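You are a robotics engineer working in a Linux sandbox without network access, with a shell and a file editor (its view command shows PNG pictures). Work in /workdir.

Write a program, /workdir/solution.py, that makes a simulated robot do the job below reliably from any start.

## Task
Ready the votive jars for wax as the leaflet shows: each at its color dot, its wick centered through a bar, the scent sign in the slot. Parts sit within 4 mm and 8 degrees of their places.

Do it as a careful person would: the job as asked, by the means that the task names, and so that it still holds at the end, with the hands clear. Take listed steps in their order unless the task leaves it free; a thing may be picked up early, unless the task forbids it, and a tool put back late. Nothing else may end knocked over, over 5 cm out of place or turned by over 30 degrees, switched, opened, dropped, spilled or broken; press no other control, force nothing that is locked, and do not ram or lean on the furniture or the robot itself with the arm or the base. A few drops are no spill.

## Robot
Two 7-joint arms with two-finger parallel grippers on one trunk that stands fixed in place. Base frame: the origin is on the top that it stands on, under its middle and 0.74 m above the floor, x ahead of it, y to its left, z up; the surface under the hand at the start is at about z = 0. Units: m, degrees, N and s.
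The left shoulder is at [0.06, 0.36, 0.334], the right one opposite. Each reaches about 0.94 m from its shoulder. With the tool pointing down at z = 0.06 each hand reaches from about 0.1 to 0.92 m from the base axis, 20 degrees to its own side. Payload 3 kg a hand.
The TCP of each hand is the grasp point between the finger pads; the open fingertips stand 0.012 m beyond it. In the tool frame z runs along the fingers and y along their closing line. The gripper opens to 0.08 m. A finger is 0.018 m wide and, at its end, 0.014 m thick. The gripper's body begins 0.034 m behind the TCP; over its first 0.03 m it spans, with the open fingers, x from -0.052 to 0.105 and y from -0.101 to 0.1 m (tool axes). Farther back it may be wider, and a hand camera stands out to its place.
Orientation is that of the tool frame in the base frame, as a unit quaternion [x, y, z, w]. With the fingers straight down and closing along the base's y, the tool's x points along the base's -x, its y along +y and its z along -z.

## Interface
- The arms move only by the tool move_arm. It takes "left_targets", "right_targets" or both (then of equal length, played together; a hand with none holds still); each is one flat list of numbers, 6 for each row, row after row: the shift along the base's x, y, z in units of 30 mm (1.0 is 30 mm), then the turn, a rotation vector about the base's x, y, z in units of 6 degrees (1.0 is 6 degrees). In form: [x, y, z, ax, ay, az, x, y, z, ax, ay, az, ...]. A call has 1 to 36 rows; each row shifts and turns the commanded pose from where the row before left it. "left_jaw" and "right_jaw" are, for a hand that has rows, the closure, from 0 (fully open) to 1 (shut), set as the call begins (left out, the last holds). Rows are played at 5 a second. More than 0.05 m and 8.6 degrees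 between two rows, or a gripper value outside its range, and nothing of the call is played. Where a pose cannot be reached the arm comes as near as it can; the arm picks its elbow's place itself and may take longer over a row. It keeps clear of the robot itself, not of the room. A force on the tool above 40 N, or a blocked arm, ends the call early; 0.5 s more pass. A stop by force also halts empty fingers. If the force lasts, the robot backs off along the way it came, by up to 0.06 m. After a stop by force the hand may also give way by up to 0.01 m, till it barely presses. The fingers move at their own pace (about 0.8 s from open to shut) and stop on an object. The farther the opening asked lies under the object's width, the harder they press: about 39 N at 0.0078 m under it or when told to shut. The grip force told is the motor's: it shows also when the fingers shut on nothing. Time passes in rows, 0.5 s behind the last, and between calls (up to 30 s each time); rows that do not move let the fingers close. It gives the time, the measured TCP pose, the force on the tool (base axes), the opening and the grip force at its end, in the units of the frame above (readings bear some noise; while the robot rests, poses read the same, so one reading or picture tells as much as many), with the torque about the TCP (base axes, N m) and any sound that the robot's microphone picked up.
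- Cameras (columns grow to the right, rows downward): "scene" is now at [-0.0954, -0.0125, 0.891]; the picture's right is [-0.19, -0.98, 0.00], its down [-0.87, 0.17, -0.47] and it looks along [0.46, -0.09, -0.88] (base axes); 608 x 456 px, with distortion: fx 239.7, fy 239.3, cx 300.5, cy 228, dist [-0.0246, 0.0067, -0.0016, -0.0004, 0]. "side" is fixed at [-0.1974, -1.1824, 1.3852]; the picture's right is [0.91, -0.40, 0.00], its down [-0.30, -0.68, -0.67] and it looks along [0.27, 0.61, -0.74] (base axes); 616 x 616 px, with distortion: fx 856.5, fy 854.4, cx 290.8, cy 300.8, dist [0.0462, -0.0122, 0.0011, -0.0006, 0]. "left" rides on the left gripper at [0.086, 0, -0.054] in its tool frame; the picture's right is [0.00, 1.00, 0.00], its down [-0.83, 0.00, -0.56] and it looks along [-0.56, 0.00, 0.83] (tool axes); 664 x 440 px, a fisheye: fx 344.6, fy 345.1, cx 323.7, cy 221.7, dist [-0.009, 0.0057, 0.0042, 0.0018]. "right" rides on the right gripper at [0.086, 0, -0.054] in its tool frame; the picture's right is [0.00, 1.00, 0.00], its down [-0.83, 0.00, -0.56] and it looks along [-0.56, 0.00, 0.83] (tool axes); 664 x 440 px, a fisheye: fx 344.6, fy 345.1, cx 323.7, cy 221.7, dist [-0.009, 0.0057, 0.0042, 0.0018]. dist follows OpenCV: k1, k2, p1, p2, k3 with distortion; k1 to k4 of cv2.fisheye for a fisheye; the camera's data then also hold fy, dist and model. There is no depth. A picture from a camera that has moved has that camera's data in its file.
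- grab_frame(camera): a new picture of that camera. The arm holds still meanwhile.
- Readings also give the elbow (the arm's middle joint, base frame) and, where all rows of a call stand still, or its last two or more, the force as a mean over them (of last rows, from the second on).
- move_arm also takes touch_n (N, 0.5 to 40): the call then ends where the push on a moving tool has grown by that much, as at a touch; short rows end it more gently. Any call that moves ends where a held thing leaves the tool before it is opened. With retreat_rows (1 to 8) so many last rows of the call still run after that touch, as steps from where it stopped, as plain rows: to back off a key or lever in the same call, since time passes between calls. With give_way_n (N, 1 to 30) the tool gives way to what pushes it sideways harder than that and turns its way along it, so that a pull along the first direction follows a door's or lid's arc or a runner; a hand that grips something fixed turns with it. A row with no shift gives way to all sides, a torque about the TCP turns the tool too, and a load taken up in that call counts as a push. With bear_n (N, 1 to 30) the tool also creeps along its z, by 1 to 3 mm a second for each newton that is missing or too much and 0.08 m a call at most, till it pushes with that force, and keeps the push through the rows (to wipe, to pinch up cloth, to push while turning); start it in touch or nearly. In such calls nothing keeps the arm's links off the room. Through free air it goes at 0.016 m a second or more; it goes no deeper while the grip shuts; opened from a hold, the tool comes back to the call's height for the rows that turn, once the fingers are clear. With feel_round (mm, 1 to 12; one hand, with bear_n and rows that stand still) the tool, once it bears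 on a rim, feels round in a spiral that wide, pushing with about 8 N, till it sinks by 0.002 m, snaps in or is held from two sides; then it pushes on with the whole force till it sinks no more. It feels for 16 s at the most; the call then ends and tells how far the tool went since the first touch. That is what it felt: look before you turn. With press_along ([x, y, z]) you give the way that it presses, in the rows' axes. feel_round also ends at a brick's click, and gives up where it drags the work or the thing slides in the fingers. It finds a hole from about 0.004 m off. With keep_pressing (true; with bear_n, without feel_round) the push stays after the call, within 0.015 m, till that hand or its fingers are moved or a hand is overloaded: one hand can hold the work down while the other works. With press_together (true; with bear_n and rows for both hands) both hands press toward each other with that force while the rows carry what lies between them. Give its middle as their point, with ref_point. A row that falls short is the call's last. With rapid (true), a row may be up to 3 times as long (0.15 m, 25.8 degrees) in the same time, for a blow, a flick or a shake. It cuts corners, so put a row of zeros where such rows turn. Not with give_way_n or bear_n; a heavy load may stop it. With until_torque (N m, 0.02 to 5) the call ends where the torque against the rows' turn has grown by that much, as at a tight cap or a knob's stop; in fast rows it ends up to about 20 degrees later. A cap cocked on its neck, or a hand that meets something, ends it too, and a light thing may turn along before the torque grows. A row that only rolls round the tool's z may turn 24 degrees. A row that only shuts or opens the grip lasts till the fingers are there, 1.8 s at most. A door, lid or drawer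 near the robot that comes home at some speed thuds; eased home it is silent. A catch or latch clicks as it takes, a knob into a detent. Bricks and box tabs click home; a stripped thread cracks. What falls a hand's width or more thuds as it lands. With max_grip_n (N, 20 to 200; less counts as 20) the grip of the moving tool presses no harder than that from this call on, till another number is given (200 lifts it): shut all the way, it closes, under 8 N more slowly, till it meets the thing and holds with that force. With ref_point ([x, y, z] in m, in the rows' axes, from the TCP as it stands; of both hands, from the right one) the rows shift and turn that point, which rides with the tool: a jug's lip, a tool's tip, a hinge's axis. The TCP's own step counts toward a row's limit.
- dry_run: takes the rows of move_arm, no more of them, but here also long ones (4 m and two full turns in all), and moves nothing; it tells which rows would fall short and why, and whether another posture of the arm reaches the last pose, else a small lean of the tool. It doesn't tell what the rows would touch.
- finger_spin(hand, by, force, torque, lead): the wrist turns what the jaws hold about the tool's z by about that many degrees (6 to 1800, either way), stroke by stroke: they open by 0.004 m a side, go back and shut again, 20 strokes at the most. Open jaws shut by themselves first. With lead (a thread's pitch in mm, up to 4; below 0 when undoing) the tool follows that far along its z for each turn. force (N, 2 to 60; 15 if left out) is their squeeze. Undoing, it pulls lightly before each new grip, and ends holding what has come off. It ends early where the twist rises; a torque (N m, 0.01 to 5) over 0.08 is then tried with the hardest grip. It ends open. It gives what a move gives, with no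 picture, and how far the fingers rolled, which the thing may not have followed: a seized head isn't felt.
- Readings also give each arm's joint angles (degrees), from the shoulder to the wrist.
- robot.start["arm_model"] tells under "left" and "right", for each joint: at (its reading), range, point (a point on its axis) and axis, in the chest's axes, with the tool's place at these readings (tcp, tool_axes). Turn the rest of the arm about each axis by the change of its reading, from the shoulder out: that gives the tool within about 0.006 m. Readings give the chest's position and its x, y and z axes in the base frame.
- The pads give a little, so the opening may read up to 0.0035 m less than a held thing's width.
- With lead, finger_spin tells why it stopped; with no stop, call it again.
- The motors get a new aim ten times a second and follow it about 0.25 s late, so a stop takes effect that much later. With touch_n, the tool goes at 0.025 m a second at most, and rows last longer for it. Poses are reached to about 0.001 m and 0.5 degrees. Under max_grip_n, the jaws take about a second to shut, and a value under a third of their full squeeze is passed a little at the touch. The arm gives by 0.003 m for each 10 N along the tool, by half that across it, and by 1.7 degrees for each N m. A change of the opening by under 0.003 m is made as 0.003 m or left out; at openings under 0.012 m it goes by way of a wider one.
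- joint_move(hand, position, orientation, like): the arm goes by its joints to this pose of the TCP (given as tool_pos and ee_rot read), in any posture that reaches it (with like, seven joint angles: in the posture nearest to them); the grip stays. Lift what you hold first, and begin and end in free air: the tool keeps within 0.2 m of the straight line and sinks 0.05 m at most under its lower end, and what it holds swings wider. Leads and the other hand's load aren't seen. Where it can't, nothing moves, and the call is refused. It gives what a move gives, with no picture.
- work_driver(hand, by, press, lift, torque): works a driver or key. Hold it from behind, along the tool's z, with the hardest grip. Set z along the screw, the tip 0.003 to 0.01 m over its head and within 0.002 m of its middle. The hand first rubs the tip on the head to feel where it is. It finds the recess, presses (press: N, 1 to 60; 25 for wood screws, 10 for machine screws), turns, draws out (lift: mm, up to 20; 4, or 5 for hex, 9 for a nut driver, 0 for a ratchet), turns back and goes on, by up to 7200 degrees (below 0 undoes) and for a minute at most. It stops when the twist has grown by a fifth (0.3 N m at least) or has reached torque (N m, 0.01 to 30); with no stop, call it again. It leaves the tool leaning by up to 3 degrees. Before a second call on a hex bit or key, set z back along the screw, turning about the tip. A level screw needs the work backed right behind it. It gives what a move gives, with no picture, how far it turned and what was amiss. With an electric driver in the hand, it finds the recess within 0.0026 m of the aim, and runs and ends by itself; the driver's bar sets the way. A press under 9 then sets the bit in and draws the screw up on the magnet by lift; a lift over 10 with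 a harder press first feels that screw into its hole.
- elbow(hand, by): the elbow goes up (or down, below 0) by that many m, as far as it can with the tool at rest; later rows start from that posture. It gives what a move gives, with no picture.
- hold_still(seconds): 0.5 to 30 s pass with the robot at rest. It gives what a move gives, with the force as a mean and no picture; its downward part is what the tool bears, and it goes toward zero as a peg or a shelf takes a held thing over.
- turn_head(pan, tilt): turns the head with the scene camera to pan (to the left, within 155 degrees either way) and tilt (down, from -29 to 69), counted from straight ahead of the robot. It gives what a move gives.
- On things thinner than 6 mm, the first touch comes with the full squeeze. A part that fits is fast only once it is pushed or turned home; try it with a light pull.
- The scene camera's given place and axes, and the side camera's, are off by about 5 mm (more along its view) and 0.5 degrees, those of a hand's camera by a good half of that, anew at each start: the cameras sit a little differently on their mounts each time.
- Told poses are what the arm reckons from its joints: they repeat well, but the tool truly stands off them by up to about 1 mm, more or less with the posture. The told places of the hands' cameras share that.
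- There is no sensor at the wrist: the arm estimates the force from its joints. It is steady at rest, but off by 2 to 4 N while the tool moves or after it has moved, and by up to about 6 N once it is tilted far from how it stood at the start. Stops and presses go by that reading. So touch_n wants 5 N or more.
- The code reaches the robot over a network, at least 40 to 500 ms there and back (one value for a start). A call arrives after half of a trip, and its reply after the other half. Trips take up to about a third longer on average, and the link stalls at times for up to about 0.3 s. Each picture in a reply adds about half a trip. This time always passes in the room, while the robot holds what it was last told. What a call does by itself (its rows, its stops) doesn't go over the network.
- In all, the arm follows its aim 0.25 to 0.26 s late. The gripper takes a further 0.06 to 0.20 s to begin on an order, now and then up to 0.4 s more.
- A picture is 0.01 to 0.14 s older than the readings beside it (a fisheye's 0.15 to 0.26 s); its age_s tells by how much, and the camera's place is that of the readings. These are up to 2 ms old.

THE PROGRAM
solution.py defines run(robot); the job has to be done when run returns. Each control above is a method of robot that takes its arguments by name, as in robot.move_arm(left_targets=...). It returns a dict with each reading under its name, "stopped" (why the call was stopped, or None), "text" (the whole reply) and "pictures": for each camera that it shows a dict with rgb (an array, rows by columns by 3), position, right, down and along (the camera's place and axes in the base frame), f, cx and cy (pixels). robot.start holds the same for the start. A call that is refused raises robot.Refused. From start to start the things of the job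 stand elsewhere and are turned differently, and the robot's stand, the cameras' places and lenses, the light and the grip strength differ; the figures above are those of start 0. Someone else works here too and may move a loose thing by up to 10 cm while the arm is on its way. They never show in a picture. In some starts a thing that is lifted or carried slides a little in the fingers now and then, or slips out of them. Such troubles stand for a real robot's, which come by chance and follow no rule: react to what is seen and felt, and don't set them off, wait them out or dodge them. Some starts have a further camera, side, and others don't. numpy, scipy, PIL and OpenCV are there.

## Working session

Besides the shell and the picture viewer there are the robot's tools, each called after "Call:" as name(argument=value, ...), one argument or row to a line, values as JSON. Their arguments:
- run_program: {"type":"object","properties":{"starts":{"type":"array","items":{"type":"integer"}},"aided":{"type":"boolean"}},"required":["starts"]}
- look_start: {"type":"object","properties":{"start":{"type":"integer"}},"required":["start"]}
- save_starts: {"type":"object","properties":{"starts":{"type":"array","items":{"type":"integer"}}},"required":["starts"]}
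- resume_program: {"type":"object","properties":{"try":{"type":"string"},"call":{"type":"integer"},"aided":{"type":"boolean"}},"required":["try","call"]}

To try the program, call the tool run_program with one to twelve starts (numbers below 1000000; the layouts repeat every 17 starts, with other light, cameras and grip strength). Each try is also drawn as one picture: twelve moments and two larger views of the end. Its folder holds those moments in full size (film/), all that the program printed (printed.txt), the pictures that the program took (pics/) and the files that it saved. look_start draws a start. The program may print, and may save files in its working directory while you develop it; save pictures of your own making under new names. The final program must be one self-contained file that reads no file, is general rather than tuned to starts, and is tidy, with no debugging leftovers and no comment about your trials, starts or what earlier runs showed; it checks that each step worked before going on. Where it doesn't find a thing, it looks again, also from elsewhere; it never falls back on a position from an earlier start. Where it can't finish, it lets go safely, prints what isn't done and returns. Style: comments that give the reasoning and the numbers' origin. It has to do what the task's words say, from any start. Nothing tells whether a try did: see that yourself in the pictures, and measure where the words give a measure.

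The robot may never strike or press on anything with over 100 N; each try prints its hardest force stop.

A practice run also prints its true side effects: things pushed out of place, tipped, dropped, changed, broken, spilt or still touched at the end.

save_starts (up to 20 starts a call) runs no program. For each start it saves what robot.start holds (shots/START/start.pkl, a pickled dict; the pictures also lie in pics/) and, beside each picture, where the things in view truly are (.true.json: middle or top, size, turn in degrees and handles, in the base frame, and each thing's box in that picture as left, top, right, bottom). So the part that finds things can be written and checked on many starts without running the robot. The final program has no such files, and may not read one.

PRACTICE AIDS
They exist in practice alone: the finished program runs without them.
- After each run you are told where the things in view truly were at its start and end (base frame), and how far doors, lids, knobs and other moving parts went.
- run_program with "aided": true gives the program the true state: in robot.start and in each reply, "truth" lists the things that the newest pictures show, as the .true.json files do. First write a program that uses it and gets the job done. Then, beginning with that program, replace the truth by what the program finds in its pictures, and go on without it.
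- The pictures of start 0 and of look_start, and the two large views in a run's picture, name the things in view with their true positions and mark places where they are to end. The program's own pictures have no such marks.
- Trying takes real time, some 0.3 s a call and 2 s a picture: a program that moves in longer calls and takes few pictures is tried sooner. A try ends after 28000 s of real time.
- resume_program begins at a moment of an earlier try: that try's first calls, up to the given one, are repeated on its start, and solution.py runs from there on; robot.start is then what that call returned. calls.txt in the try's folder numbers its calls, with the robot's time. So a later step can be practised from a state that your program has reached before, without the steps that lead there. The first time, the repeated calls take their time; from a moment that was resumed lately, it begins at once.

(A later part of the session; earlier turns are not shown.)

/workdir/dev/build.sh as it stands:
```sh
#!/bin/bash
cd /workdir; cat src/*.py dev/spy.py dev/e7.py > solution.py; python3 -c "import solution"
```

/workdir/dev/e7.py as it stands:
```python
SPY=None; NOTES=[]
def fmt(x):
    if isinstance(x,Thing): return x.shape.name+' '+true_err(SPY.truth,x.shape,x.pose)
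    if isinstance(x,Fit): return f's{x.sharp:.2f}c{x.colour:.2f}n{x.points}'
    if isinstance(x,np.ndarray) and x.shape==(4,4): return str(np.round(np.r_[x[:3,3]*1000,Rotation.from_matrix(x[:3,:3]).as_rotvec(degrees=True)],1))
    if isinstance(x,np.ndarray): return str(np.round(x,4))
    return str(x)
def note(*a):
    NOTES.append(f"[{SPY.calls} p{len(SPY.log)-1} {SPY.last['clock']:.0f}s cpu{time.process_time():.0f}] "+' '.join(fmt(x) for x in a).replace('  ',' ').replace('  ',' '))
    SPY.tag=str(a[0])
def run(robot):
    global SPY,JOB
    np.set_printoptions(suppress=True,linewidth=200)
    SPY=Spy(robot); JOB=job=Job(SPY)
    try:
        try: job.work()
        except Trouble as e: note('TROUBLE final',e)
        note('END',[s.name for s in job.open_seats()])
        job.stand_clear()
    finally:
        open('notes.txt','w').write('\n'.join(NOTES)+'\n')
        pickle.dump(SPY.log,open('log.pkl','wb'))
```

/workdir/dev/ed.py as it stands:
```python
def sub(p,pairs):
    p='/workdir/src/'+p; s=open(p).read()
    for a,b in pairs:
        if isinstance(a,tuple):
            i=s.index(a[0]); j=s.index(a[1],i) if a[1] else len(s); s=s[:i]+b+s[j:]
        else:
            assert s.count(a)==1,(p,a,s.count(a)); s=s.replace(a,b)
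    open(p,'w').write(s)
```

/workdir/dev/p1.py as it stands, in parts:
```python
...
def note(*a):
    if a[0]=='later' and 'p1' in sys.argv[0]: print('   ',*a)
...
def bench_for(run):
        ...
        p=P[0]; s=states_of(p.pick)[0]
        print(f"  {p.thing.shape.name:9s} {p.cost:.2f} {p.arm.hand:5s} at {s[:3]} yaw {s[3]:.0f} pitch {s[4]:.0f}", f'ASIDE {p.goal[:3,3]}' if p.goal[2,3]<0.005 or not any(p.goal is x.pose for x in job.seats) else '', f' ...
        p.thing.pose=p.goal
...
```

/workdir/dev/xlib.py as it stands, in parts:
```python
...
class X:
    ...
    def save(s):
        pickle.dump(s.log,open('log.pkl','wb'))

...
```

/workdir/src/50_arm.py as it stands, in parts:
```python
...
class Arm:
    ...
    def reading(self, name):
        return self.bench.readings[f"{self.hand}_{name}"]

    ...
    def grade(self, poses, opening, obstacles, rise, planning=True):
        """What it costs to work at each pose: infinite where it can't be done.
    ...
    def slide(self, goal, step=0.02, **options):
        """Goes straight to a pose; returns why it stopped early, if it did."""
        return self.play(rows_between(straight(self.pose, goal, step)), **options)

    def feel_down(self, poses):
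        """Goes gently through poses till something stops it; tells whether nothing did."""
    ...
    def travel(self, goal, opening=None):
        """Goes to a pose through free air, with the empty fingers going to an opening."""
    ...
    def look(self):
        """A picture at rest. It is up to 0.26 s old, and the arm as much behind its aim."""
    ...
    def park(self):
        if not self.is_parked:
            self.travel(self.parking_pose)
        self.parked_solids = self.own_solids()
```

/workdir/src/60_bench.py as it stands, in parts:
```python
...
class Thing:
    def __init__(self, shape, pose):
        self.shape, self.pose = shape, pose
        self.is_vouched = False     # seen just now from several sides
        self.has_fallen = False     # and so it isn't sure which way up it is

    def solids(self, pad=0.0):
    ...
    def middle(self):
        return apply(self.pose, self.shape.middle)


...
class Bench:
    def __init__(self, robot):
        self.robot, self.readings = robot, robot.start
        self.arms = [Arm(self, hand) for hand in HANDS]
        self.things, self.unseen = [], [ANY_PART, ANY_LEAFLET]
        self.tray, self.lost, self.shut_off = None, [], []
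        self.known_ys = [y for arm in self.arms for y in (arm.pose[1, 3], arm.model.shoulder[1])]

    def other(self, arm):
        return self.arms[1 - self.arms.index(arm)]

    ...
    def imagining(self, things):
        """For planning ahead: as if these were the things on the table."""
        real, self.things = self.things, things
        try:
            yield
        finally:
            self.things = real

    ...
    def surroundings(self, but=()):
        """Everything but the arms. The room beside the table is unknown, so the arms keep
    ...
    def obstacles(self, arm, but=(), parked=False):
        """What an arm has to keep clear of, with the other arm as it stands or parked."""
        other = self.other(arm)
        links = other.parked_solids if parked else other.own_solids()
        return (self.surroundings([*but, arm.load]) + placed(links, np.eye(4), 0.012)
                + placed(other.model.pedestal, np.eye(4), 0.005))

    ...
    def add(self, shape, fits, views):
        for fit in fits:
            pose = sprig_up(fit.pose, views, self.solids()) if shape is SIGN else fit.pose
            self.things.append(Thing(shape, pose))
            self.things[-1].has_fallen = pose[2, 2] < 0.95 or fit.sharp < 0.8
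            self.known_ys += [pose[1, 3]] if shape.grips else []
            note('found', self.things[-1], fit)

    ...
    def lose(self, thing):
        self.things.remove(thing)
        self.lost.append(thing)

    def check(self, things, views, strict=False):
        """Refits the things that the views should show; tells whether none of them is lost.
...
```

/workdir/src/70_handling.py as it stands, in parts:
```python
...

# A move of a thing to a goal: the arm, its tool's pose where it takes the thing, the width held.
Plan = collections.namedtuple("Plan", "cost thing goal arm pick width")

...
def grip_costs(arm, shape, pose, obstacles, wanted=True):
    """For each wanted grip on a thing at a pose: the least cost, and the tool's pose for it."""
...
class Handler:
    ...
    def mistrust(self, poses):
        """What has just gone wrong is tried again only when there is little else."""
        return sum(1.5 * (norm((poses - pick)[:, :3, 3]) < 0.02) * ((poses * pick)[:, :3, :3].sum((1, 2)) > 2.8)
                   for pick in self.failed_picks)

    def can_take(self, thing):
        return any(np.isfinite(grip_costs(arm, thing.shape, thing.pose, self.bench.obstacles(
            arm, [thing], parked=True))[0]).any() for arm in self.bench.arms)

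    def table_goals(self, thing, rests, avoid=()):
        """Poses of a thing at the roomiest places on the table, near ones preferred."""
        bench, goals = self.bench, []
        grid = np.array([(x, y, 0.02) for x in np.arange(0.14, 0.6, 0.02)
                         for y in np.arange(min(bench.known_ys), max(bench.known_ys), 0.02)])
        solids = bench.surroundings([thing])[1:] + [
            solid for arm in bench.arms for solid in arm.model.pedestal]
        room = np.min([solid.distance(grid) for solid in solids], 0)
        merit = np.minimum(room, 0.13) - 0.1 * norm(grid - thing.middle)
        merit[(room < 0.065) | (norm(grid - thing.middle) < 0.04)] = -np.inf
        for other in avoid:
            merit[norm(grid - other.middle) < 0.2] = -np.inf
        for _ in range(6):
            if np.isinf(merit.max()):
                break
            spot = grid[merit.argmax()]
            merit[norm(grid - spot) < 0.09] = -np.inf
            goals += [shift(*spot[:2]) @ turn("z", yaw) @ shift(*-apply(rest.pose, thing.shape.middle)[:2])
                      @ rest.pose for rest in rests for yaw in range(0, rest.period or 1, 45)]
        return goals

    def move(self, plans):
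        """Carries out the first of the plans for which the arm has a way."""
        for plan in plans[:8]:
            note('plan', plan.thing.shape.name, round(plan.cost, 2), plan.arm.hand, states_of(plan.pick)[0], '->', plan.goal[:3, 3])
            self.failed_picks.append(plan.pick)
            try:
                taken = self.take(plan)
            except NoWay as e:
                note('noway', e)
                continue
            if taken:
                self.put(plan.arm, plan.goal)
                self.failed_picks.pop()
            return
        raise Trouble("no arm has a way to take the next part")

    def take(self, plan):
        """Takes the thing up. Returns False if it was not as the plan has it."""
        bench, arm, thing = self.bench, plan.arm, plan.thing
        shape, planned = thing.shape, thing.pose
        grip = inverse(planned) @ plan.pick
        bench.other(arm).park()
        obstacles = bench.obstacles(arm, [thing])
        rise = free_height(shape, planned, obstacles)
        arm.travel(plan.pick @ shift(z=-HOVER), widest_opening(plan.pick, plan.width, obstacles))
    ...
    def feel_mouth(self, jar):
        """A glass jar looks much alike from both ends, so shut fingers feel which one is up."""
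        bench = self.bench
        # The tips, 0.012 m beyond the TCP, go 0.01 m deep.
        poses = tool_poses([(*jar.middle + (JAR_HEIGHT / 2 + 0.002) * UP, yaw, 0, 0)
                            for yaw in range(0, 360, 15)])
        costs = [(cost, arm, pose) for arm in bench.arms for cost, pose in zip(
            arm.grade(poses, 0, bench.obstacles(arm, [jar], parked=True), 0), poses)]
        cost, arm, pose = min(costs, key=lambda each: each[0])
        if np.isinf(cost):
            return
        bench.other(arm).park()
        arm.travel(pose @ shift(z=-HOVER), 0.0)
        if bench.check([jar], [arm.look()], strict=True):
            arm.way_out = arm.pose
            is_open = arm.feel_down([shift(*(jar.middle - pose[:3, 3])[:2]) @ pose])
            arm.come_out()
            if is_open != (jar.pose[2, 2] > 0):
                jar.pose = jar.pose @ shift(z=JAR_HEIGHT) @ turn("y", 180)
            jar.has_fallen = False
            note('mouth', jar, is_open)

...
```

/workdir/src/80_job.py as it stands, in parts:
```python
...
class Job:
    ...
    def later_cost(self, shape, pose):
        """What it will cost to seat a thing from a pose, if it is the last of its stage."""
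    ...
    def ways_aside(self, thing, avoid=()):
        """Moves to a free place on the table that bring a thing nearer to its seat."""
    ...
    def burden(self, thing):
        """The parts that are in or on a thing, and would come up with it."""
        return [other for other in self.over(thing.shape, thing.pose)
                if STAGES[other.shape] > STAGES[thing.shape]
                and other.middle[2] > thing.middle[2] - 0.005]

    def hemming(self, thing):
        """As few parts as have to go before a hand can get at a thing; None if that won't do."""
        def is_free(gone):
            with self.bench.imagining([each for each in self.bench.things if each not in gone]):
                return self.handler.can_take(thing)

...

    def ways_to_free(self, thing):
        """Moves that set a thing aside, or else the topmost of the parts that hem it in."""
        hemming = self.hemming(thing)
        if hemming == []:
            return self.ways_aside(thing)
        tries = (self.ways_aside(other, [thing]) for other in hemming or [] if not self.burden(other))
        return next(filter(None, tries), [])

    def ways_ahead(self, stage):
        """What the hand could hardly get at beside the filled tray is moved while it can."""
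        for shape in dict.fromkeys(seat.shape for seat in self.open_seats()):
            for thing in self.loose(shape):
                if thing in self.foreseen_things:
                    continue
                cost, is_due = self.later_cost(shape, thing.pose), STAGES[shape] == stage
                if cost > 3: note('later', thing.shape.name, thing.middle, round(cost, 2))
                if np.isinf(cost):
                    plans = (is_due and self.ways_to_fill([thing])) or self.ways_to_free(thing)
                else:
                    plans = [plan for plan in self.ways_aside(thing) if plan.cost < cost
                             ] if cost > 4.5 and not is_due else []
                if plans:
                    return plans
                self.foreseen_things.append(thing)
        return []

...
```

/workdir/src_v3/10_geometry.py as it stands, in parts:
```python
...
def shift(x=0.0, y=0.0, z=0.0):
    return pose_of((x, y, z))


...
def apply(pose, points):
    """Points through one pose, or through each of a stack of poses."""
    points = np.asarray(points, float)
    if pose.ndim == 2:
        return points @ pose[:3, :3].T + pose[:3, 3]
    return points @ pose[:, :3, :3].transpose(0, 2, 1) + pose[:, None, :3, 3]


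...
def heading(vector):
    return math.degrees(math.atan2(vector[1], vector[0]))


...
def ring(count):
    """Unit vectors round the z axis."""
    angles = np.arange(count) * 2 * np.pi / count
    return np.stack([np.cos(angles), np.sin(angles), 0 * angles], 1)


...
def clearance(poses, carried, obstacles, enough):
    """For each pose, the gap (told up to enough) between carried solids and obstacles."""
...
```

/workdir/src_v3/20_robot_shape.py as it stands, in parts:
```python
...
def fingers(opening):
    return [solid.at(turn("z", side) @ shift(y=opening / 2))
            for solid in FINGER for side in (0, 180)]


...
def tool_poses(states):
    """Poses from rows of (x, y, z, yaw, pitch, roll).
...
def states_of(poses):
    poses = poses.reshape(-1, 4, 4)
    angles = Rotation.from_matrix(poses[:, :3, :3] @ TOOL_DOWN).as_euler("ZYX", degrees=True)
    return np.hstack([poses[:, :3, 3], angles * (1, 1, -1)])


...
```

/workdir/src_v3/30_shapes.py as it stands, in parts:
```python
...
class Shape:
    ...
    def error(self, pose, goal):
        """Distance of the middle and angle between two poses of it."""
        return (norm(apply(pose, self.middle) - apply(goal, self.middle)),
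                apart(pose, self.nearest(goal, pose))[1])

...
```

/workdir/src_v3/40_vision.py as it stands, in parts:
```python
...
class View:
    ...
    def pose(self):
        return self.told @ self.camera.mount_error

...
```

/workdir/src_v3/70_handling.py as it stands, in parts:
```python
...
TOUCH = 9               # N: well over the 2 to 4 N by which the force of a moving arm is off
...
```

```bash
cd /workdir/dev; cat > /tmp/e2.py <<'E'
import sys; sys.path.insert(0,'/workdir/dev')
from ed import sub
sub('60_bench.py',[
('''        self.has_fallen = False     # and so it isn't sure which way up it is
''','''        self.is_doubtful = False    # it may have fallen, so it isn't sure which way up it is
'''),
('''            self.things[-1].has_fallen = pose[2, 2] < 0.95 or fit.sharp < 0.8
''','''            self.things[-1].is_doubtful = shape in self.ever_lost or pose[2, 2] < 0.95
'''),
('''        self.tray, self.lost, self.shut_off = None, [], []
''','''        self.tray, self.lost, self.ever_lost, self.shut_off = None, [], set(), []
'''),
('''        self.lost.append(thing)
''','''        self.lost.append(thing)
        self.ever_lost.add(thing.shape)
'''),
])
sub('70_handling.py',[('jar.has_fallen = False','jar.is_doubtful = not is_open')])
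sub('80_job.py',[('jar.has_fallen','jar.is_doubtful')])
E
python3 /tmp/e2.py; cat off.py s2.py | head -60; cat ../src/20_robot_shape.py | sed -n 1,36p; ls ../runs/017_start15 ../runs/017_start15/film
```

```text
# offline harness: loads the program's source and turns logs into Views
import glob, pickle, time, sys
exec(''.join(open(f).read() for f in sorted(glob.glob('/workdir/src/*.py'))))
from mont import mont
np.set_printoptions(precision=3,suppress=True,linewidth=200)
START=pickle.load(open('/workdir/shots/0/start.pkl','rb'))
MODELS={h:ArmModel(START['arm_model'][h],START['chest position']) for h in HANDS}
def tool_of(r,h): return pose_of(r[h+'_tool_pos'],Rotation.from_quat(r[h+'_ee_rot']).as_matrix())
def views_of(run,first=(2,6),white=None):
    L=pickle.load(open(f'/workdir/runs/{run}/log.pkl','rb')); cams={h:Camera() for h in HANDS}; out=[None]*len(L)
    if white is not None:
        for c in cams.values(): c.white=np.array(white,np.float32)
    for i in list(first)+[i for i in range(len(L)) if i not in first]:
        tag,h,p,r=L[i]
        if h not in HANDS: continue
        o=HANDS[1-HANDS.index(h)]
        sc=placed(HAND_BODY[:3]+fingers(r[h+'_opening']),tool_of(r,h),0.002)+MODELS[o].links(r[o+'_joint angles'])+placed(HAND_BODY+fingers(r[o+'_opening']),tool_of(r,o),0.002)+MODELS[h].links(r[h+'_joint angles'])[:7]+placed(MODELS[h].pedestal+MODELS[o].pedestal+HEAD_POST,np.eye(4),0.006)
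        v=View(p,cams[h],sc); v.r=r; v.hand=h; v.tag=tag; out[i]=v
    return out,cams
def draw(v,things,solids=(),img=None,sc=1):
    im=cv2.resize(v.picture['rgb'][:,:,::-1].copy(),None,fx=sc,fy=sc,interpolation=cv2.INTER_CUBIC) if img is None else img
    for shape,pose in things:
        _,e,_=silhouette(shape.outline,(inverse(pose)@v.pose)[None,:3,3]); P=apply(pose,shape.outline[e,POINT])
        hid=v.hidden(P,v.screens+list(solids)+placed(shape.solids,pose,-0.0006))
        for (x,y),h in zip(v.project(P),hid):
            x,y=int(round((x+.5)*sc-.5)),int(round((y+.5)*sc-.5))
            if 0<=x<im.shape[1] and 0<=y<im.shape[0]: cv2.circle(im,(x,y),1 if sc>1 else 0,(255,0,0) if h else (255,0,255),-1)
    return im
def classes(v):
    pal=dict(amber=(0,128,255),green=(0,255,0),blue=(255,0,0),tan=(0,255,255),pale=(255,255,255),dark=(255,0,255))
    im=sum(v.maps[k][...,None]*np.array(c) for k,c in pal.items())
    fr=cv2.resize(v.free.astype(np.float32),None,fx=4,fy=4)[:440,:664,None]
    return np.clip(im*(0.4+0.6*fr)+30*(1-fr),0,255).astype(np.uint8)
from off import *
exec(open('spy.py').read())
import off; off.note=lambda *a:None
def truth_of(vs):
    T={}
    for v in vs:
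        for t in v.r['truth']: T[(t['name'],tuple(t['centre']))]=t
    return list(T.values())
def setup(run):
    newer=int(run[:3])>12
    new=not run.startswith('008') and not run.startswith('007')
    vs,cams=views_of(run,first=(0,8) if newer else (0,7) if new else (2,6)); vs=vs[:16 if newer else 14]; T=truth_of(vs)
    b=Bench.__new__(Bench); b.things=[]; b.known_ys=[]; b.shut_off=[]
    tray=max([f for v in (vs[:3]) for f in search(TRAY,[v],[])],key=evidence); pose=tray.pose
    for h in HANDS[::-1]:
        mine=[v for v in vs if v.hand==h]
        pose=fit_outline(TRAY,pose,mine,[],np.array([.01,.01,.0003,.05,.05,3]),reaches=(10,7,4,3,2,2),camera=cams[h]).pose
    b.tray=Thing(TRAY,shift(*pose[:2,3])@turn('z',heading(pose[:3,0]))); b.things.append(b.tray)
    use=[vs[i] for i in ((0,1,2,3,8,9,10,11) if newer else (0,1,2,7,8,9) if new else (1,2,5,6))]
    b.find_leaflet(use)
    for l in b.all(LEAFLET): l.pose=fit_outline(LEAFLET,l.pose,vs,b.tray.solids(),flat_slack(LEAFLET,l.pose,.01,2)).pose
    return b,vs,use,T
if __name__=='__main__':
  for run in sys.argv[1:]:
    b,vs,use,T=setup(run)
    b.find_supplies(use); b.add_missing(use)
    print(run,'; '.join(f"{t.shape.name} {true_err(T,t.shape,t.pose)}" for t in b.things[1:4]))


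# ----------------------------------------------------------------------------
# The robot's shape and reach
# ----------------------------------------------------------------------------

HANDS = ("left", "right")
FULL_OPENING = 0.08
FINGERTIP = 0.012                       # beyond the TCP
TOOL_DOWN = np.diag([-1.0, 1.0, -1.0])  # fingers down, closing along the base's y
# The hand camera's nominal mount: it looks 34 degrees off the fingers' direction.
CAMERA_MOUNT = shift(0.086, 0, -0.054) @ turn("y", -34.2) @ turn("z", 90)

# Outlines within the given envelope of the gripper, as one hand's camera shows the other.
HAND_BODY = [
    box((-0.020, 0.020), (-0.094, 0.094), (-0.042, -0.034)),
    box((-0.025, 0.025), (-0.102, 0.102), (-0.062, -0.040)),
    box((-0.032, 0.032), (-0.102, 0.102), (-0.105, -0.060)),
    box((-0.053, -0.020), (-0.018, 0.018), (-0.090, -0.039)),   # block on its back
    box((0.070, 0.110), (-0.015, 0.015), (-0.088, -0.043)),     # camera
    box((0.030, 0.080), (-0.010, 0.010), (-0.100, -0.062)),     # camera bracket
    capsule((0, 0, -0.135), (0, 0, -0.240), 0.052),             # last link
]
FINGER = [box((-0.009, 0.009), (0, 0.014), (-0.006, FINGERTIP)),
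          box((-0.010, 0.010), (0.002, 0.020), (-0.016, -0.006)),
          box((-0.0105, 0.0105), (0.006, 0.027), (-0.034, -0.016))]
# The head's post: its foot, the plate on that, and the pole that leans back.
HEAD_POST = [cylinder(0.05, (0, 0.09)), box((-0.10, 0.08), (-0.028, 0.028), (0.085, 0.115)),
             capsule((-0.01, 0, 0.1), (-0.165, 0, 0.85), 0.028)]


def fingers(opening):
    return [solid.at(turn("z", side) @ shift(y=opening / 2))
            for solid in FINGER for side in (0, 180)]


../runs/017_start15:
calls.txt
film
film.png
log.pkl
notes.txt
pics
printed.txt
solution.py

../runs/017_start15/film:
00_0s.png
01_26s.png
02_48s.png
03_70s.png
04_92s.png
05_140s.png
06_186s.png
07_234s.png
08_291s.png
09_362s.png
10_450s.png
11_539s.png
```

```bash
cd /workdir/dev; cat > q1.py <<'E'
from p1 import *
job=bench_for('017_start15'); b=job.bench; h=job.handler
for t in b.things: print(t.shape.name, t.pose[:3,3], round(heading(t.pose[:3,0])))
bar=max(b.all(BAR),key=lambda t:t.pose[0,3])
print('can take',h.can_take(bar),'hemming',job.hemming(bar))
for arm in b.arms:
    c,P=grip_costs(arm,BAR,bar.pose,b.obstacles(arm,[bar],parked=True))
    for i in np.argsort(c)[:4]: print(arm.hand,c[i],BAR.grips[i].cost,states_of(P[i])[0])
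print(len(job.ways_aside(bar)), job.later_cost(BAR,bar.pose))
L=pickle.load(open('../runs/017_start15/log.pkl','rb'))
from PIL import Image
Image.fromarray(np.hstack([L[i][2]['rgb'] for i in (0,6)])).save('../v/m.png')
E
python3 q1.py
```

```text
tray [ 0.348 -0.02   0.   ] 0
leaflet [ 0.543 -0.018  0.001] 3
wax box [0.687 0.48  0.001] 96
oil tin [ 0.699 -0.52   0.   ] 1
amber jar [0.283 0.231 0.   ] 0
green jar [0.441 0.226 0.001] 0
blue jar [0.292 0.374 0.002] 0
sign block [ 0.505 -0.305  0.001] 64
sign [ 0.505 -0.305  0.009] 64
bar [ 0.484 -0.12   0.001] 97
bar [ 0.296 -0.438  0.001] 72
bar [ 0.399 -0.331  0.002] 157
wick [ 0.189 -0.202  0.001] 0
wick [ 0.296 -0.274  0.001] 0
wick [ 0.327 -0.349  0.001] 0
can take False hemming None
left inf 2.3136363636363635 [  0.484  -0.121   0.007 -83.503 -15.11  179.895]
left inf 2.4803030303030305 [  0.484  -0.122   0.001 -83.503 -15.11  179.895]
left inf 2.283333333333333 [  0.484  -0.122   0.007 -83.534 -30.11  179.883]
left inf 2.453030303030303 [  0.484  -0.125   0.002 -83.534 -30.11  179.883]
right inf 2.3136363636363635 [  0.484  -0.121   0.007 -83.503 -15.11  179.895]
right inf 2.4803030303030305 [  0.484  -0.122   0.001 -83.503 -15.11  179.895]
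right inf 2.283333333333333 [  0.484  -0.122   0.007 -83.534 -30.11  179.883]
right inf 2.453030303030303 [  0.484  -0.125   0.002 -83.534 -30.11  179.883]
0 inf
```

View /workdir/v/m.png

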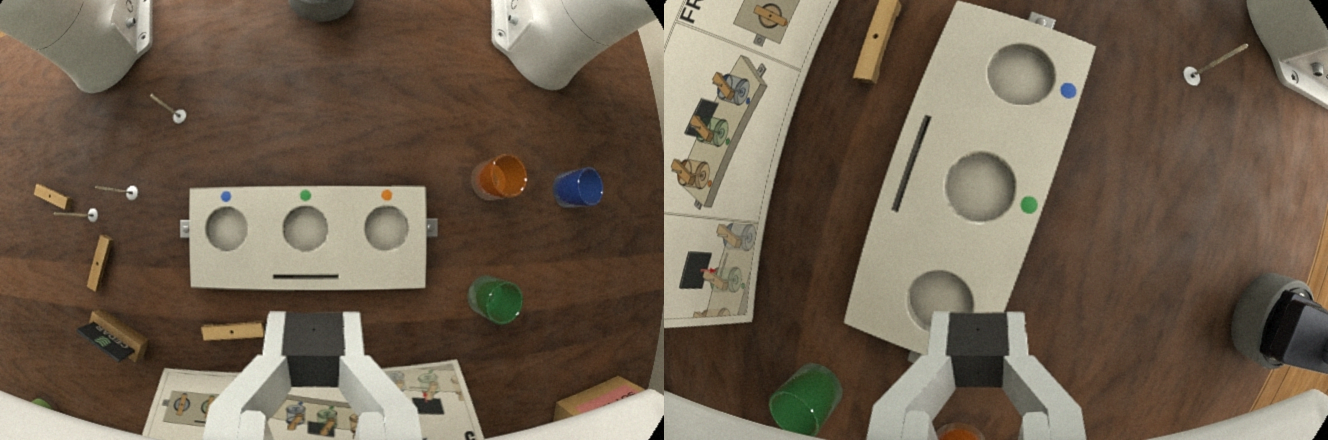

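```bash
cd /workdir; python3 - <<'E'
import json,glob,numpy as np
for s in range(17):
    T={}
    for f in glob.glob(f'shots/{s}/pics/*.true.json')+glob.glob(f'shots/{s}/*.true.json'):
        d=json.load(open(f)); d=d if isinstance(d,list) else d.get('things',d)
        for t in d: T[(t['name'],tuple(t['centre']))]=t
    tr=[t for t in T.values() if 'leaflet' in t['name']]
    print(s,'leaf',tr and tr[0]['centre'][:2],'bars',[(t['centre'][:2],t['yaw']) for t in T.values() if 'wick bar' in t['name']])
E
head -c 600 runs/017_start15/calls.txt
```

```text
0 leaf [0.64, 0.004] bars [([0.391, -0.345], -16.0), ([0.471, -0.432], -48.0), ([0.438, -0.507], 6.0)]
1 leaf [0.645, -0.22] bars [([0.484, -0.375], 22.0), ([0.324, -0.464], 14.0), ([0.565, -0.509], -80.0)]
2 leaf [0.644, -0.032] bars [([0.387, -0.343], 148.0), ([0.384, -0.405], -8.0), ([0.407, -0.526], 62.0)]
3 leaf [0.625, -0.106] bars [([0.348, -0.226], 19.0), ([0.354, -0.309], 13.0), ([0.467, -0.413], -9.0)]
4 leaf [0.595, 0.003] bars [([0.354, -0.253], -5.0), ([0.332, -0.348], 12.0), ([0.547, -0.39], 177.0)]
5 leaf [0.591, -0.086] bars [([0.373, -0.229], -19.0), ([0.336, -0.282], -1.0), ([0.345, -0.382], -170.0)]
6 leaf [0.612, 0.113] bars [([0.335, -0.117], -1.0), ([0.356, -0.174], 146.0), ([0.419, -0.268], 79.0)]
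7 leaf [0.624, 0.21] bars [([0.56, -0.079], 162.0), ([0.326, -0.19], 35.0), ([0.401, -0.297], -25.0)]
8 leaf [0.621, 0.009] bars [([0.373, -0.142], 34.0), ([0.351, -0.211], -11.0), ([0.42, -0.393], -157.0)]
9 leaf [0.62, 0.035] bars [([0.249, -0.139], -110.0), ([0.322, -0.342], -36.0), ([0.435, -0.427], 14.0)]
10 leaf [0.573, 0.264] bars [([0.354, 0.008], 13.0), ([0.326, -0.054], -19.0), ([0.444, -0.214], 19.0)]
11 leaf [0.548, -0.042] bars [([0.174, -0.183], 20.0), ([0.334, -0.326], 143.0), ([0.261, -0.502], 154.0)]
12 leaf [0.588, 0.308] bars [([0.332, 0.069], 5.0), ([0.351, -0.026], -24.0), ([0.455, -0.061], 156.0)]
13 leaf [0.608, 0.012] bars [([0.39, -0.198], 57.0), ([0.414, -0.315], 163.0), ([0.45, -0.392], 166.0)]
14 leaf [0.611, 0.064] bars [([0.304, -0.198], -14.0), ([0.275, -0.291], 94.0), ([0.4, -0.336], -127.0)]
15 leaf [0.64, -0.017] bars [([0.485, -0.119], -83.0), ([0.4, -0.331], -23.0), ([0.297, -0.437], -108.0)]
16 leaf [0.59, 0.084] bars [([0.457, -0.302], 37.0), ([0.396, -0.401], 24.0), ([0.342, -0.494], 54.0)]
1 1.0 s move_arm
2 2.7 s move_arm
3 3.1 s dry_run
4 5.6 s move_arm
5 6.1 s dry_run
6 9.2 s move_arm
7 9.7 s dry_run
8 13.3 s move_arm
9 14.8 s hold_still
10 15.2 s grab_frame
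11 16.0 s dry_run
12 19.9 s move_arm
13 21.4 s hold_still
14 21.8 s grab_frame
15 22.5 s dry_run
16 24.2 s move_arm
17 25.7 s hold_still
18 26.1 s grab_frame
19 26.9 s dry_run
20 28.6 s move_arm
21 30.0 s hold_still
22 30.4 s grab_frame
23 32.0 s dry_run
24 35.3 s move_arm
25 36.7 s hold_still
26 37.1 s grab_frame
27 37.9 s dry_run
28 40.6 s move_arm
29 42.0 s hold_still
30 42.5 s grab_frame
31 43.2 s dry_run
32 46.0 s mo
```

```bash
cd /workdir/dev; cat > /tmp/e3.py <<'E'
import sys; sys.path.insert(0,'/workdir/dev')
from ed import sub
sub('70_handling.py',[
('''# A move of a thing to a goal: the arm, its tool's pose where it takes the thing, the width held.
''','''# A move of a thing to a goal: the arm, its tool's pose where it takes the thing, and the width
# held. With no width, the thing is dragged under the shut fingers.
'''),
(('    def can_take(self','    def table_goals'),'''    def taking_cost(self, thing):
        return min(grip_costs(arm, thing.shape, thing.pose,
                              self.bench.obstacles(arm, [thing], parked=True))[0].min()
                   for arm in self.bench.arms)

    def ways_to_drag(self, thing):
        """Slides of a thing that lies flat on the table, to where a hand can take it."""
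        bench, shape, plans = self.bench, thing.shape, []
        top = apply(thing.pose, shape.outline[:, POINT])[:, 2].max()
        if shape not in (BAR, SIGN) or top > BAR_WIDTH + 0.004:
            return []
        # A leaning finger touches with one edge of its end, 0.009 m from the middle.
        presses = np.array([tool_poses((*thing.middle[:2], top, yaw, pitch, 0))[0]
                            @ shift(0.009 * np.sign(pitch), 0, -FINGERTIP)
                            for yaw in range(0, 360, 15) for pitch in (0, -25, 25)])
        with bench.imagining([each for each in bench.things if each is not thing]):
            for direction, length in itertools.product(ring(12), (0.025, 0.04, 0.06, 0.09)):
                way = np.array([shift(*along * direction) for along in np.linspace(0, length, 7)])
                gaps = clearance(way @ thing.pose, shape.solids, bench.surroundings()[1:], 0.005)
                goal = way[-1] @ thing.pose
                onward = np.inf if gaps.min() < gaps[0] - 0.001 else self.taking_cost(Thing(shape, goal))
                for arm in bench.arms if np.isfinite(onward) else []:
                    obstacles = bench.obstacles(arm, parked=True)
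                    costs = np.max([arm.grade(step @ presses, 0, obstacles, 0) for step in way[::3]], 0)
                    costs += onward + 10 * length + 0.3 * np.abs(presses[:, 2, 0]) + self.mistrust(presses)
                    plans.append(Plan(costs.min(), thing, goal, arm, presses[costs.argmin()], 0))
        return sorted((plan for plan in plans if np.isfinite(plan.cost)), key=lambda plan: plan.cost)

'''),
('''            try:
                taken = self.take(plan)
            except NoWay as e:
                note('noway', e)
                continue
            if taken:
''','''            try:
                taken = self.take(plan) if plan.width else self.drag(plan)
            except NoWay as e:
                note('noway', e)
                continue
            if taken:
'''),
('''    def take(self, plan):''','''    def drag(self, plan):
        """The pads cling to a thing better than the table does."""
        bench, arm, thing = self.bench, plan.arm, plan.thing
        planned = thing.pose
        bench.other(arm).park()
        arm.travel(plan.pick @ shift(z=-HOVER), 0.0)
        if not (bench.check([thing], [arm.look()], strict=True)
                and thing.shape.error(thing.pose, planned)[0] < 0.004):
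            return
        arm.feel_down([shift(z=height) @ plan.pick for height in (0.006, -0.008)])
        arm.slide(shift(*(plan.goal - planned)[:2, 3]) @ arm.pose, 0.004,
                  bear_n=TOUCH, press_along=[0, 0, -1])
        note('dragged', arm.reading('wrist_force'), arm.pose[:3, 3])
        thing.pose, thing.is_vouched = plan.goal, False
        arm.slide(arm.pose @ shift(z=-HOVER), 0.012)
        bench.check([thing], [arm.look()], strict=True)

    def take(self, plan):'''),
])
sub('80_job.py',[
('return self.handler.can_take(thing)','return np.isfinite(self.handler.taking_cost(thing))'),
(('    def ways_to_free','    def ways_ahead'),'''    def ways_to_free(self, thing):
        """Moves that set a thing aside, or drag it out, or take away what hems it in."""
        hemming = self.hemming(thing)
        if hemming == []:
            return self.ways_aside(thing)
        tries = (self.ways_aside(other, [thing]) for other in hemming or [] if not self.burden(other))
        return self.handler.ways_to_drag(thing) or next(filter(None, tries), [])

'''),
])
E
python3 /tmp/e3.py; python3 - <<'E'
from off import *
p=tool_poses((0,0,0,0,25,0))[0]; print(apply(p,[(0.009,0,0.012),(-0.009,0,0.012)]))
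E
sed -i "s/f'ASIDE {p.goal\[:3,3\]}'/f'ASIDE w{p.width} {p.goal[:3,3]}'/" p1.py; python3 p1.py 017_start15
```

```text
[[-0.013  0.    -0.007]
 [ 0.003  0.    -0.015]]
017_start15 15
    later bar [ 0.484 -0.12   0.01 ] inf
  bar       0.34 left  at [ 0.484 -0.12   0.028] yaw 0 pitch 0 ASIDE w0 [ 0.459 -0.12   0.001] 17s
  green jar 0.07 left  at [0.441 0.226 0.051] yaw -15 pitch 15  19s
  amber jar 0.32 left  at [0.283 0.231 0.05 ] yaw -30 pitch 30  20s
  blue jar  0.49 left  at [0.292 0.374 0.052] yaw 0 pitch 30  20s
  wick      0.18 left  at [ 0.296 -0.274  0.082] yaw -75 pitch -0  25s
  wick      0.20 left  at [ 0.189 -0.202  0.082] yaw -90 pitch 15  28s
  wick      0.33 left  at [ 0.327 -0.349  0.082] yaw -45 pitch -15  30s
  bar       0.95 left  at [ 0.373 -0.32   0.02 ] yaw -23 pitch -15  31s
  bar       1.59 left  at [ 0.463 -0.158  0.02 ] yaw -83 pitch 15  31s
  bar       2.10 left  at [ 0.308 -0.401  0.019] yaw -108 pitch -15  31s
  sign      2.45 right at [ 0.519 -0.276  0.073] yaw 64 pitch 15  32s
```

```bash
cd /workdir; dev/build.sh; cat dev/sum.py
```

```text
# compact summary of run folders
import sys,re,glob
for d in sys.argv[1:]:
    for f in sorted(glob.glob(f'/workdir/runs/{d}*/notes.txt'),key=lambda f:int(re.search(r'start(\d+)',f).group(1))):
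        L=open(f).read().splitlines(); print('==',f.split('/')[-2],'plans',sum(' plan ' in l for l in L))
        for l in L:
            bad=any(k in l for k in ('TROUBLE','noway','UNSURE','END','TRUE')) or ('SLID' in l and 'load2' not in l)
            m=re.search(r'err\[([^\]]*)\]',l)
            if m and max(abs(float(x)) for x in m.group(1).split())>3: bad=True
            if bad: print('  ',re.sub(r' cpu\d+','',l)[:150])
```

Call:
run_program(
  starts=[15,13,6],
  aided=true,
)

```text
start 15: the program ran to its end; ended at 729 s after 403 calls; force stops 0; side effects: none; picture: runs/021_start15/film.png
truly, at the start (base frame, m): amber votive jar middle [0.285, 0.231, 0.031], turned 94.0 degrees; tabbed wick middle [0.19, -0.201, 0.045], turned -124.0 degrees; wick bar middle [0.485, -0.119, 0.007], turned -83.0 degrees; green votive jar middle [0.442, 0.226, 0.031], turned 53.0 degrees; tabbed wick middle [0.329, -0.348, 0.045], turned -111.0 degrees; wick bar middle [0.4, -0.331, 0.007], turned -23.0 degrees; blue votive jar middle [0.293, 0.375, 0.031], turned 179.0 degrees; tabbed wick middle [0.298, -0.273, 0.045], turned -116.0 degrees; wick bar middle [0.297, -0.437, 0.007], turned -108.0 degrees; scent sign middle [0.506, -0.304, 0.038], turned -116.0 degrees; sign block middle [0.506, -0.304, 0.013], turned -116.0 degrees; scent oil tin middle [0.699, -0.52, 0.055], turned 0.0 degrees; leaflet middle [0.64, -0.017, 0.133], turned -88.0 degrees; soy wax box middle [0.689, 0.48, 0.07], turned -84.0 degrees
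truly, at the end (base frame, m): amber votive jar middle [0.349, 0.08, 0.041], turned 101.0 degrees; tabbed wick middle [0.348, 0.08, 0.063], turned -127.0 degrees; wick bar middle [0.35, -0.02, 0.075], turned 0.0 degrees; green votive jar middle [0.349, -0.021, 0.041], turned 53.0 degrees; tabbed wick middle [0.349, -0.02, 0.063], turned 142.0 degrees; wick bar middle [0.347, -0.12, 0.075], turned -180.0 degrees; blue votive jar middle [0.348, -0.12, 0.041], turned 179.0 degrees; tabbed wick middle [0.348, -0.119, 0.063], turned -113.0 degrees; wick bar middle [0.348, 0.079, 0.075], turned 179.0 degrees; scent sign middle [0.407, -0.019, 0.04], turned -90.0 degrees

start 13: the program ran to its end; ended at 464 s after 336 calls; force stops 0; side effects: none; picture: runs/021_start13/film.png
truly, at the start (base frame, m): amber votive jar middle [0.214, 0.151, 0.031], turned -61.0 degrees; tabbed wick middle [0.12, -0.064, 0.045], turned -86.0 degrees; wick bar middle [0.39, -0.198, 0.007], turned 57.0 degrees; green votive jar middle [0.443, 0.223, 0.031], turned -179.0 degrees; tabbed wick middle [0.241, -0.204, 0.045], turned -114.0 degrees; wick bar middle [0.414, -0.315, 0.007], turned 163.0 degrees; blue votive jar middle [0.324, 0.382, 0.031], turned -178.0 degrees; tabbed wick middle [0.271, -0.356, 0.045], turned -79.0 degrees; wick bar middle [0.45, -0.392, 0.007], turned 166.0 degrees; scent sign middle [0.455, -0.194, 0.038], turned -89.0 degrees; leaflet middle [0.608, 0.012, 0.133], turned -96.0 degrees; scent oil tin middle [0.699, -0.47, 0.055], turned 0.0 degrees; sign block middle [0.455, -0.194, 0.013], turned -89.0 degrees; soy wax box middle [0.689, 0.53, 0.07], turned -84.0 degrees
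truly, at the end (base frame, m): amber votive jar middle [0.35, 0.13, 0.041], turned 14.0 degrees; tabbed wick middle [0.35, 0.031, 0.063], turned -91.0 degrees; wick bar middle [0.348, 0.031, 0.075], turned -180.0 degrees; green votive jar middle [0.349, 0.03, 0.041], turned 180.0 degrees; tabbed wick middle [0.351, -0.07, 0.063], turned -118.0 degrees; wick bar middle [0.351, -0.071, 0.075], turned 0.0 degrees; blue votive jar middle [0.35, -0.07, 0.041], turned 167.0 degrees; tabbed wick middle [0.35, 0.13, 0.063], turned -98.0 degrees; wick bar middle [0.35, 0.129, 0.075], turned -180.0 degrees; scent sign middle [0.407, 0.03, 0.04], turned -90.0 degrees

start 6: the program ran to its end; ended at 512 s after 356 calls; force stops 0; side effects: none; picture: runs/021_start6/film.png
truly, at the start (base frame, m): amber votive jar middle [0.363, 0.299, 0.031], turned 146.0 degrees; tabbed wick middle [0.256, -0.092, 0.045], turned -107.0 degrees; wick bar middle [0.335, -0.117, 0.007], turned -1.0 degrees; green votive jar middle [0.533, 0.392, 0.031], turned 81.0 degrees; tabbed wick middle [0.179, -0.175, 0.045], turned -54.0 degrees; wick bar middle [0.356, -0.174, 0.007], turned 146.0 degrees; blue votive jar middle [0.363, 0.402, 0.031], turned 100.0 degrees; tabbed wick middle [0.311, -0.278, 0.045], turned -62.0 degrees; wick bar middle [0.419, -0.268, 0.007], turned 79.0 degrees; scent sign middle [0.462, -0.134, 0.038], turned -83.0 degrees; leaflet middle [0.612, 0.113, 0.133], turned -87.0 degrees; sign block middle [0.462, -0.134, 0.013], turned -83.0 degrees; scent oil tin middle [0.699, -0.42, 0.055], turned 0.0 degrees; soy wax box middle [0.689, 0.58, 0.07], turned -84.0 degrees
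truly, at the end (base frame, m): amber votive jar middle [0.349, 0.181, 0.041], turned 176.0 degrees; tabbed wick middle [0.349, 0.08, 0.063], turned -108.0 degrees; wick bar middle [0.349, 0.18, 0.075], turned -180.0 degrees; green votive jar middle [0.35, 0.08, 0.041], turned 6.0 degrees; tabbed wick middle [0.349, 0.18, 0.063], turned -53.0 degrees; wick bar middle [0.349, -0.021, 0.075], turned -180.0 degrees; blue votive jar middle [0.35, -0.02, 0.041], turned 67.0 degrees; tabbed wick middle [0.35, -0.021, 0.063], turned -63.0 degrees; wick bar middle [0.349, 0.08, 0.075], turned -180.0 degrees; scent sign middle [0.407, 0.081, 0.04], turned -90.0 degrees
```

```bash
cd /workdir; python3 dev/sum.py 021; grep -A8 "later bar" runs/021_start15/notes.txt | head -12 | cut -c1-150; for s in 15 13 6; do awk '/plan sign/{f=1} f' runs/021_start$s/notes.txt | grep -c "down"; done; grep -E "plan" runs/021_start15/notes.txt | cut -c1-140
```

```text
== 021_start6 plans 10
   [111 p24 169s] TRUE slide blue [-1.7 0.8 1.1] tilt 1 at [ 0.347 -0.019 0.063]
   [354 p68 505s] END []
== 021_start13 plans 10
   [249 p53 349s] TRUE slide wick bar [ 0. -2.3 0.6] tilt 0 at [ 0.351 -0.072 0.121]
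   [334 p67 460s] END []
== 021_start15 plans 13
   [144 p30 258s] TROUBLE the left hand ended 133 mm and 23 degrees off its goal (stopped in row 4 (left hand): the held thing left the tool; the command
   [164 p34 290s] refit amber jar err[ 3.3 -33. -0. ] t0/0 s0.10c0.06n474 GONE
   [270 p56 492s] refit sign err[-3.7 0.6 -0.4] y-2.5 t0/0 s1.00c0.95n46 
   [401 p83 723s] END []
[72 p15 105s cpu57] later bar [ 0.4839 -0.1198 0.0099] inf
[72 p15 105s cpu64] plan bar 0.43 left [ 0.4839 -0.1198 0.027 0.  0.  -0. ] -> [ 0.4589 -0.1198 0.0009]
[76 p16 143s cpu64] refit bar err[-1.8 -0.4 0.7] y-0.3 t0/0 s1.00c0.97n70 
[77 p16 149s cpu64] down [-0.2 -0.1 14.8] None [2.1, 0.7, 0.5]
[78 p16 152s cpu64] down [ 0.2 -0.4 7.6] stopped in row 7 (le [1.7, 0.1, 0.3]
[79 p16 154s cpu64] dragged [1.8, -1.4, 10.7] [ 0.4595 -0.1211 0.0271]
[82 p17 158s cpu64] refit bar err[-1.8 0. 1.3] y-0.5 t0/0 s0.37c0.10n70 s1.00c0.96n70 
[82 p17 158s cpu64] later bar [ 0.4752 -0.12 0.0103] inf
[82 p17 158s cpu68] plan bar 3.78 left [ 0.471 -0.0842 0.0197 -83.4507 -0.1141 -0.2117] -> [ 0.44 -0.2379 0. ]
[87 p18 167s cpu68] refit bar err[-0.9 0.1 1.2] y-0.4 t0/0 s0.97c0.81n66 
[87 p18 167s cpu68] refit wick err[-2.1 -1.6 0.9] t0/0 s0.81c0.68n27 
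[91 p19 173s cpu68] refit bar err[-0.7 0.2 0.8] y-0.4 t0/0 s0.97c0.65n66 
9
15
30
[72 p15 105s cpu64] plan bar 0.43 left [ 0.4839 -0.1198 0.027 0.  0.  -0. ] -> [ 0.4589 -0.1198 0.0009]
[82 p17 158s cpu68] plan bar 3.78 left [ 0.471 -0.0842 0.0197 -83.4507 -0.1141 -0.2117] -> [ 0.44 -0.2379 0. ]
[107 p22 198s cpu71] plan green jar 0.07 left [ 0.4413 0.2261 0.0506 -14.9727 14.895 -0.0966] -> [ 0.3479 -0.0204 0.01 ]
[130 p27 237s cpu72] plan amber jar 0.32 left [ 0.2831 0.2306 0.0502 -30.0008 30.0544 0.0169] -> [0.348 0.0796 0.01 ]
[170 p35 313s cpu82] plan amber jar 0.07 right [ 0.2789 0.2249 0.0505 62.6286 14.8824 0.4664] -> [0.348 0.0796 0.01 ]
[193 p40 348s cpu83] plan blue jar 0.46 right [ 0.2924 0.3755 0.0509 120.114 -30.0568 0.2022] -> [ 0.3479 -0.1204 0.01 ]
[216 p45 387s cpu89] plan wick 0.58 left [ 0.2959 -0.2747 0.0819 -74.9942 0.0526 -0.0019] -> [ 0.3479 -0.1204 0.018 ]
[242 p50 440s cpu93] plan wick 0.25 left [ 0.1891 -0.2014 0.0815 -14.9619 14.9843 -0.083 ] -> [0.348 0.0796 0.018 ]
[265 p55 483s cpu95] plan wick 0.33 left [ 0.3273 -0.3492 0.0816 -44.9801 -15.0279 0.0421] -> [ 0.3479 -0.0204 0.018 ]
[288 p60 527s cpu97] plan bar 1.02 left [ 0.3722 -0.3195 0.0194 -22.8625 -14.8453 0.0034] -> [ 0.3479 -0.1204 0.068 ]
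[311 p65 570s cpu99] plan bar 1.8 left [ 0.4402 -0.2388 0.0191 0.1069 -0.  0.0036] -> [ 0.3479 -0.0204 0.068 ]
[334 p70 613s cpu101] plan bar 2.28 left [ 0.3077 -0.4006 0.0189 -108.2534 -14.9335 -0.1875] -> [0.348 0.0796 0.068 ]
[357 p75 654s cpu102] plan sign 2.5 right [ 0.5201 -0.2756 0.0721 61.8266 15.0702 0.1513] -> [ 0.4062 -0.0204 0.01 ]
```

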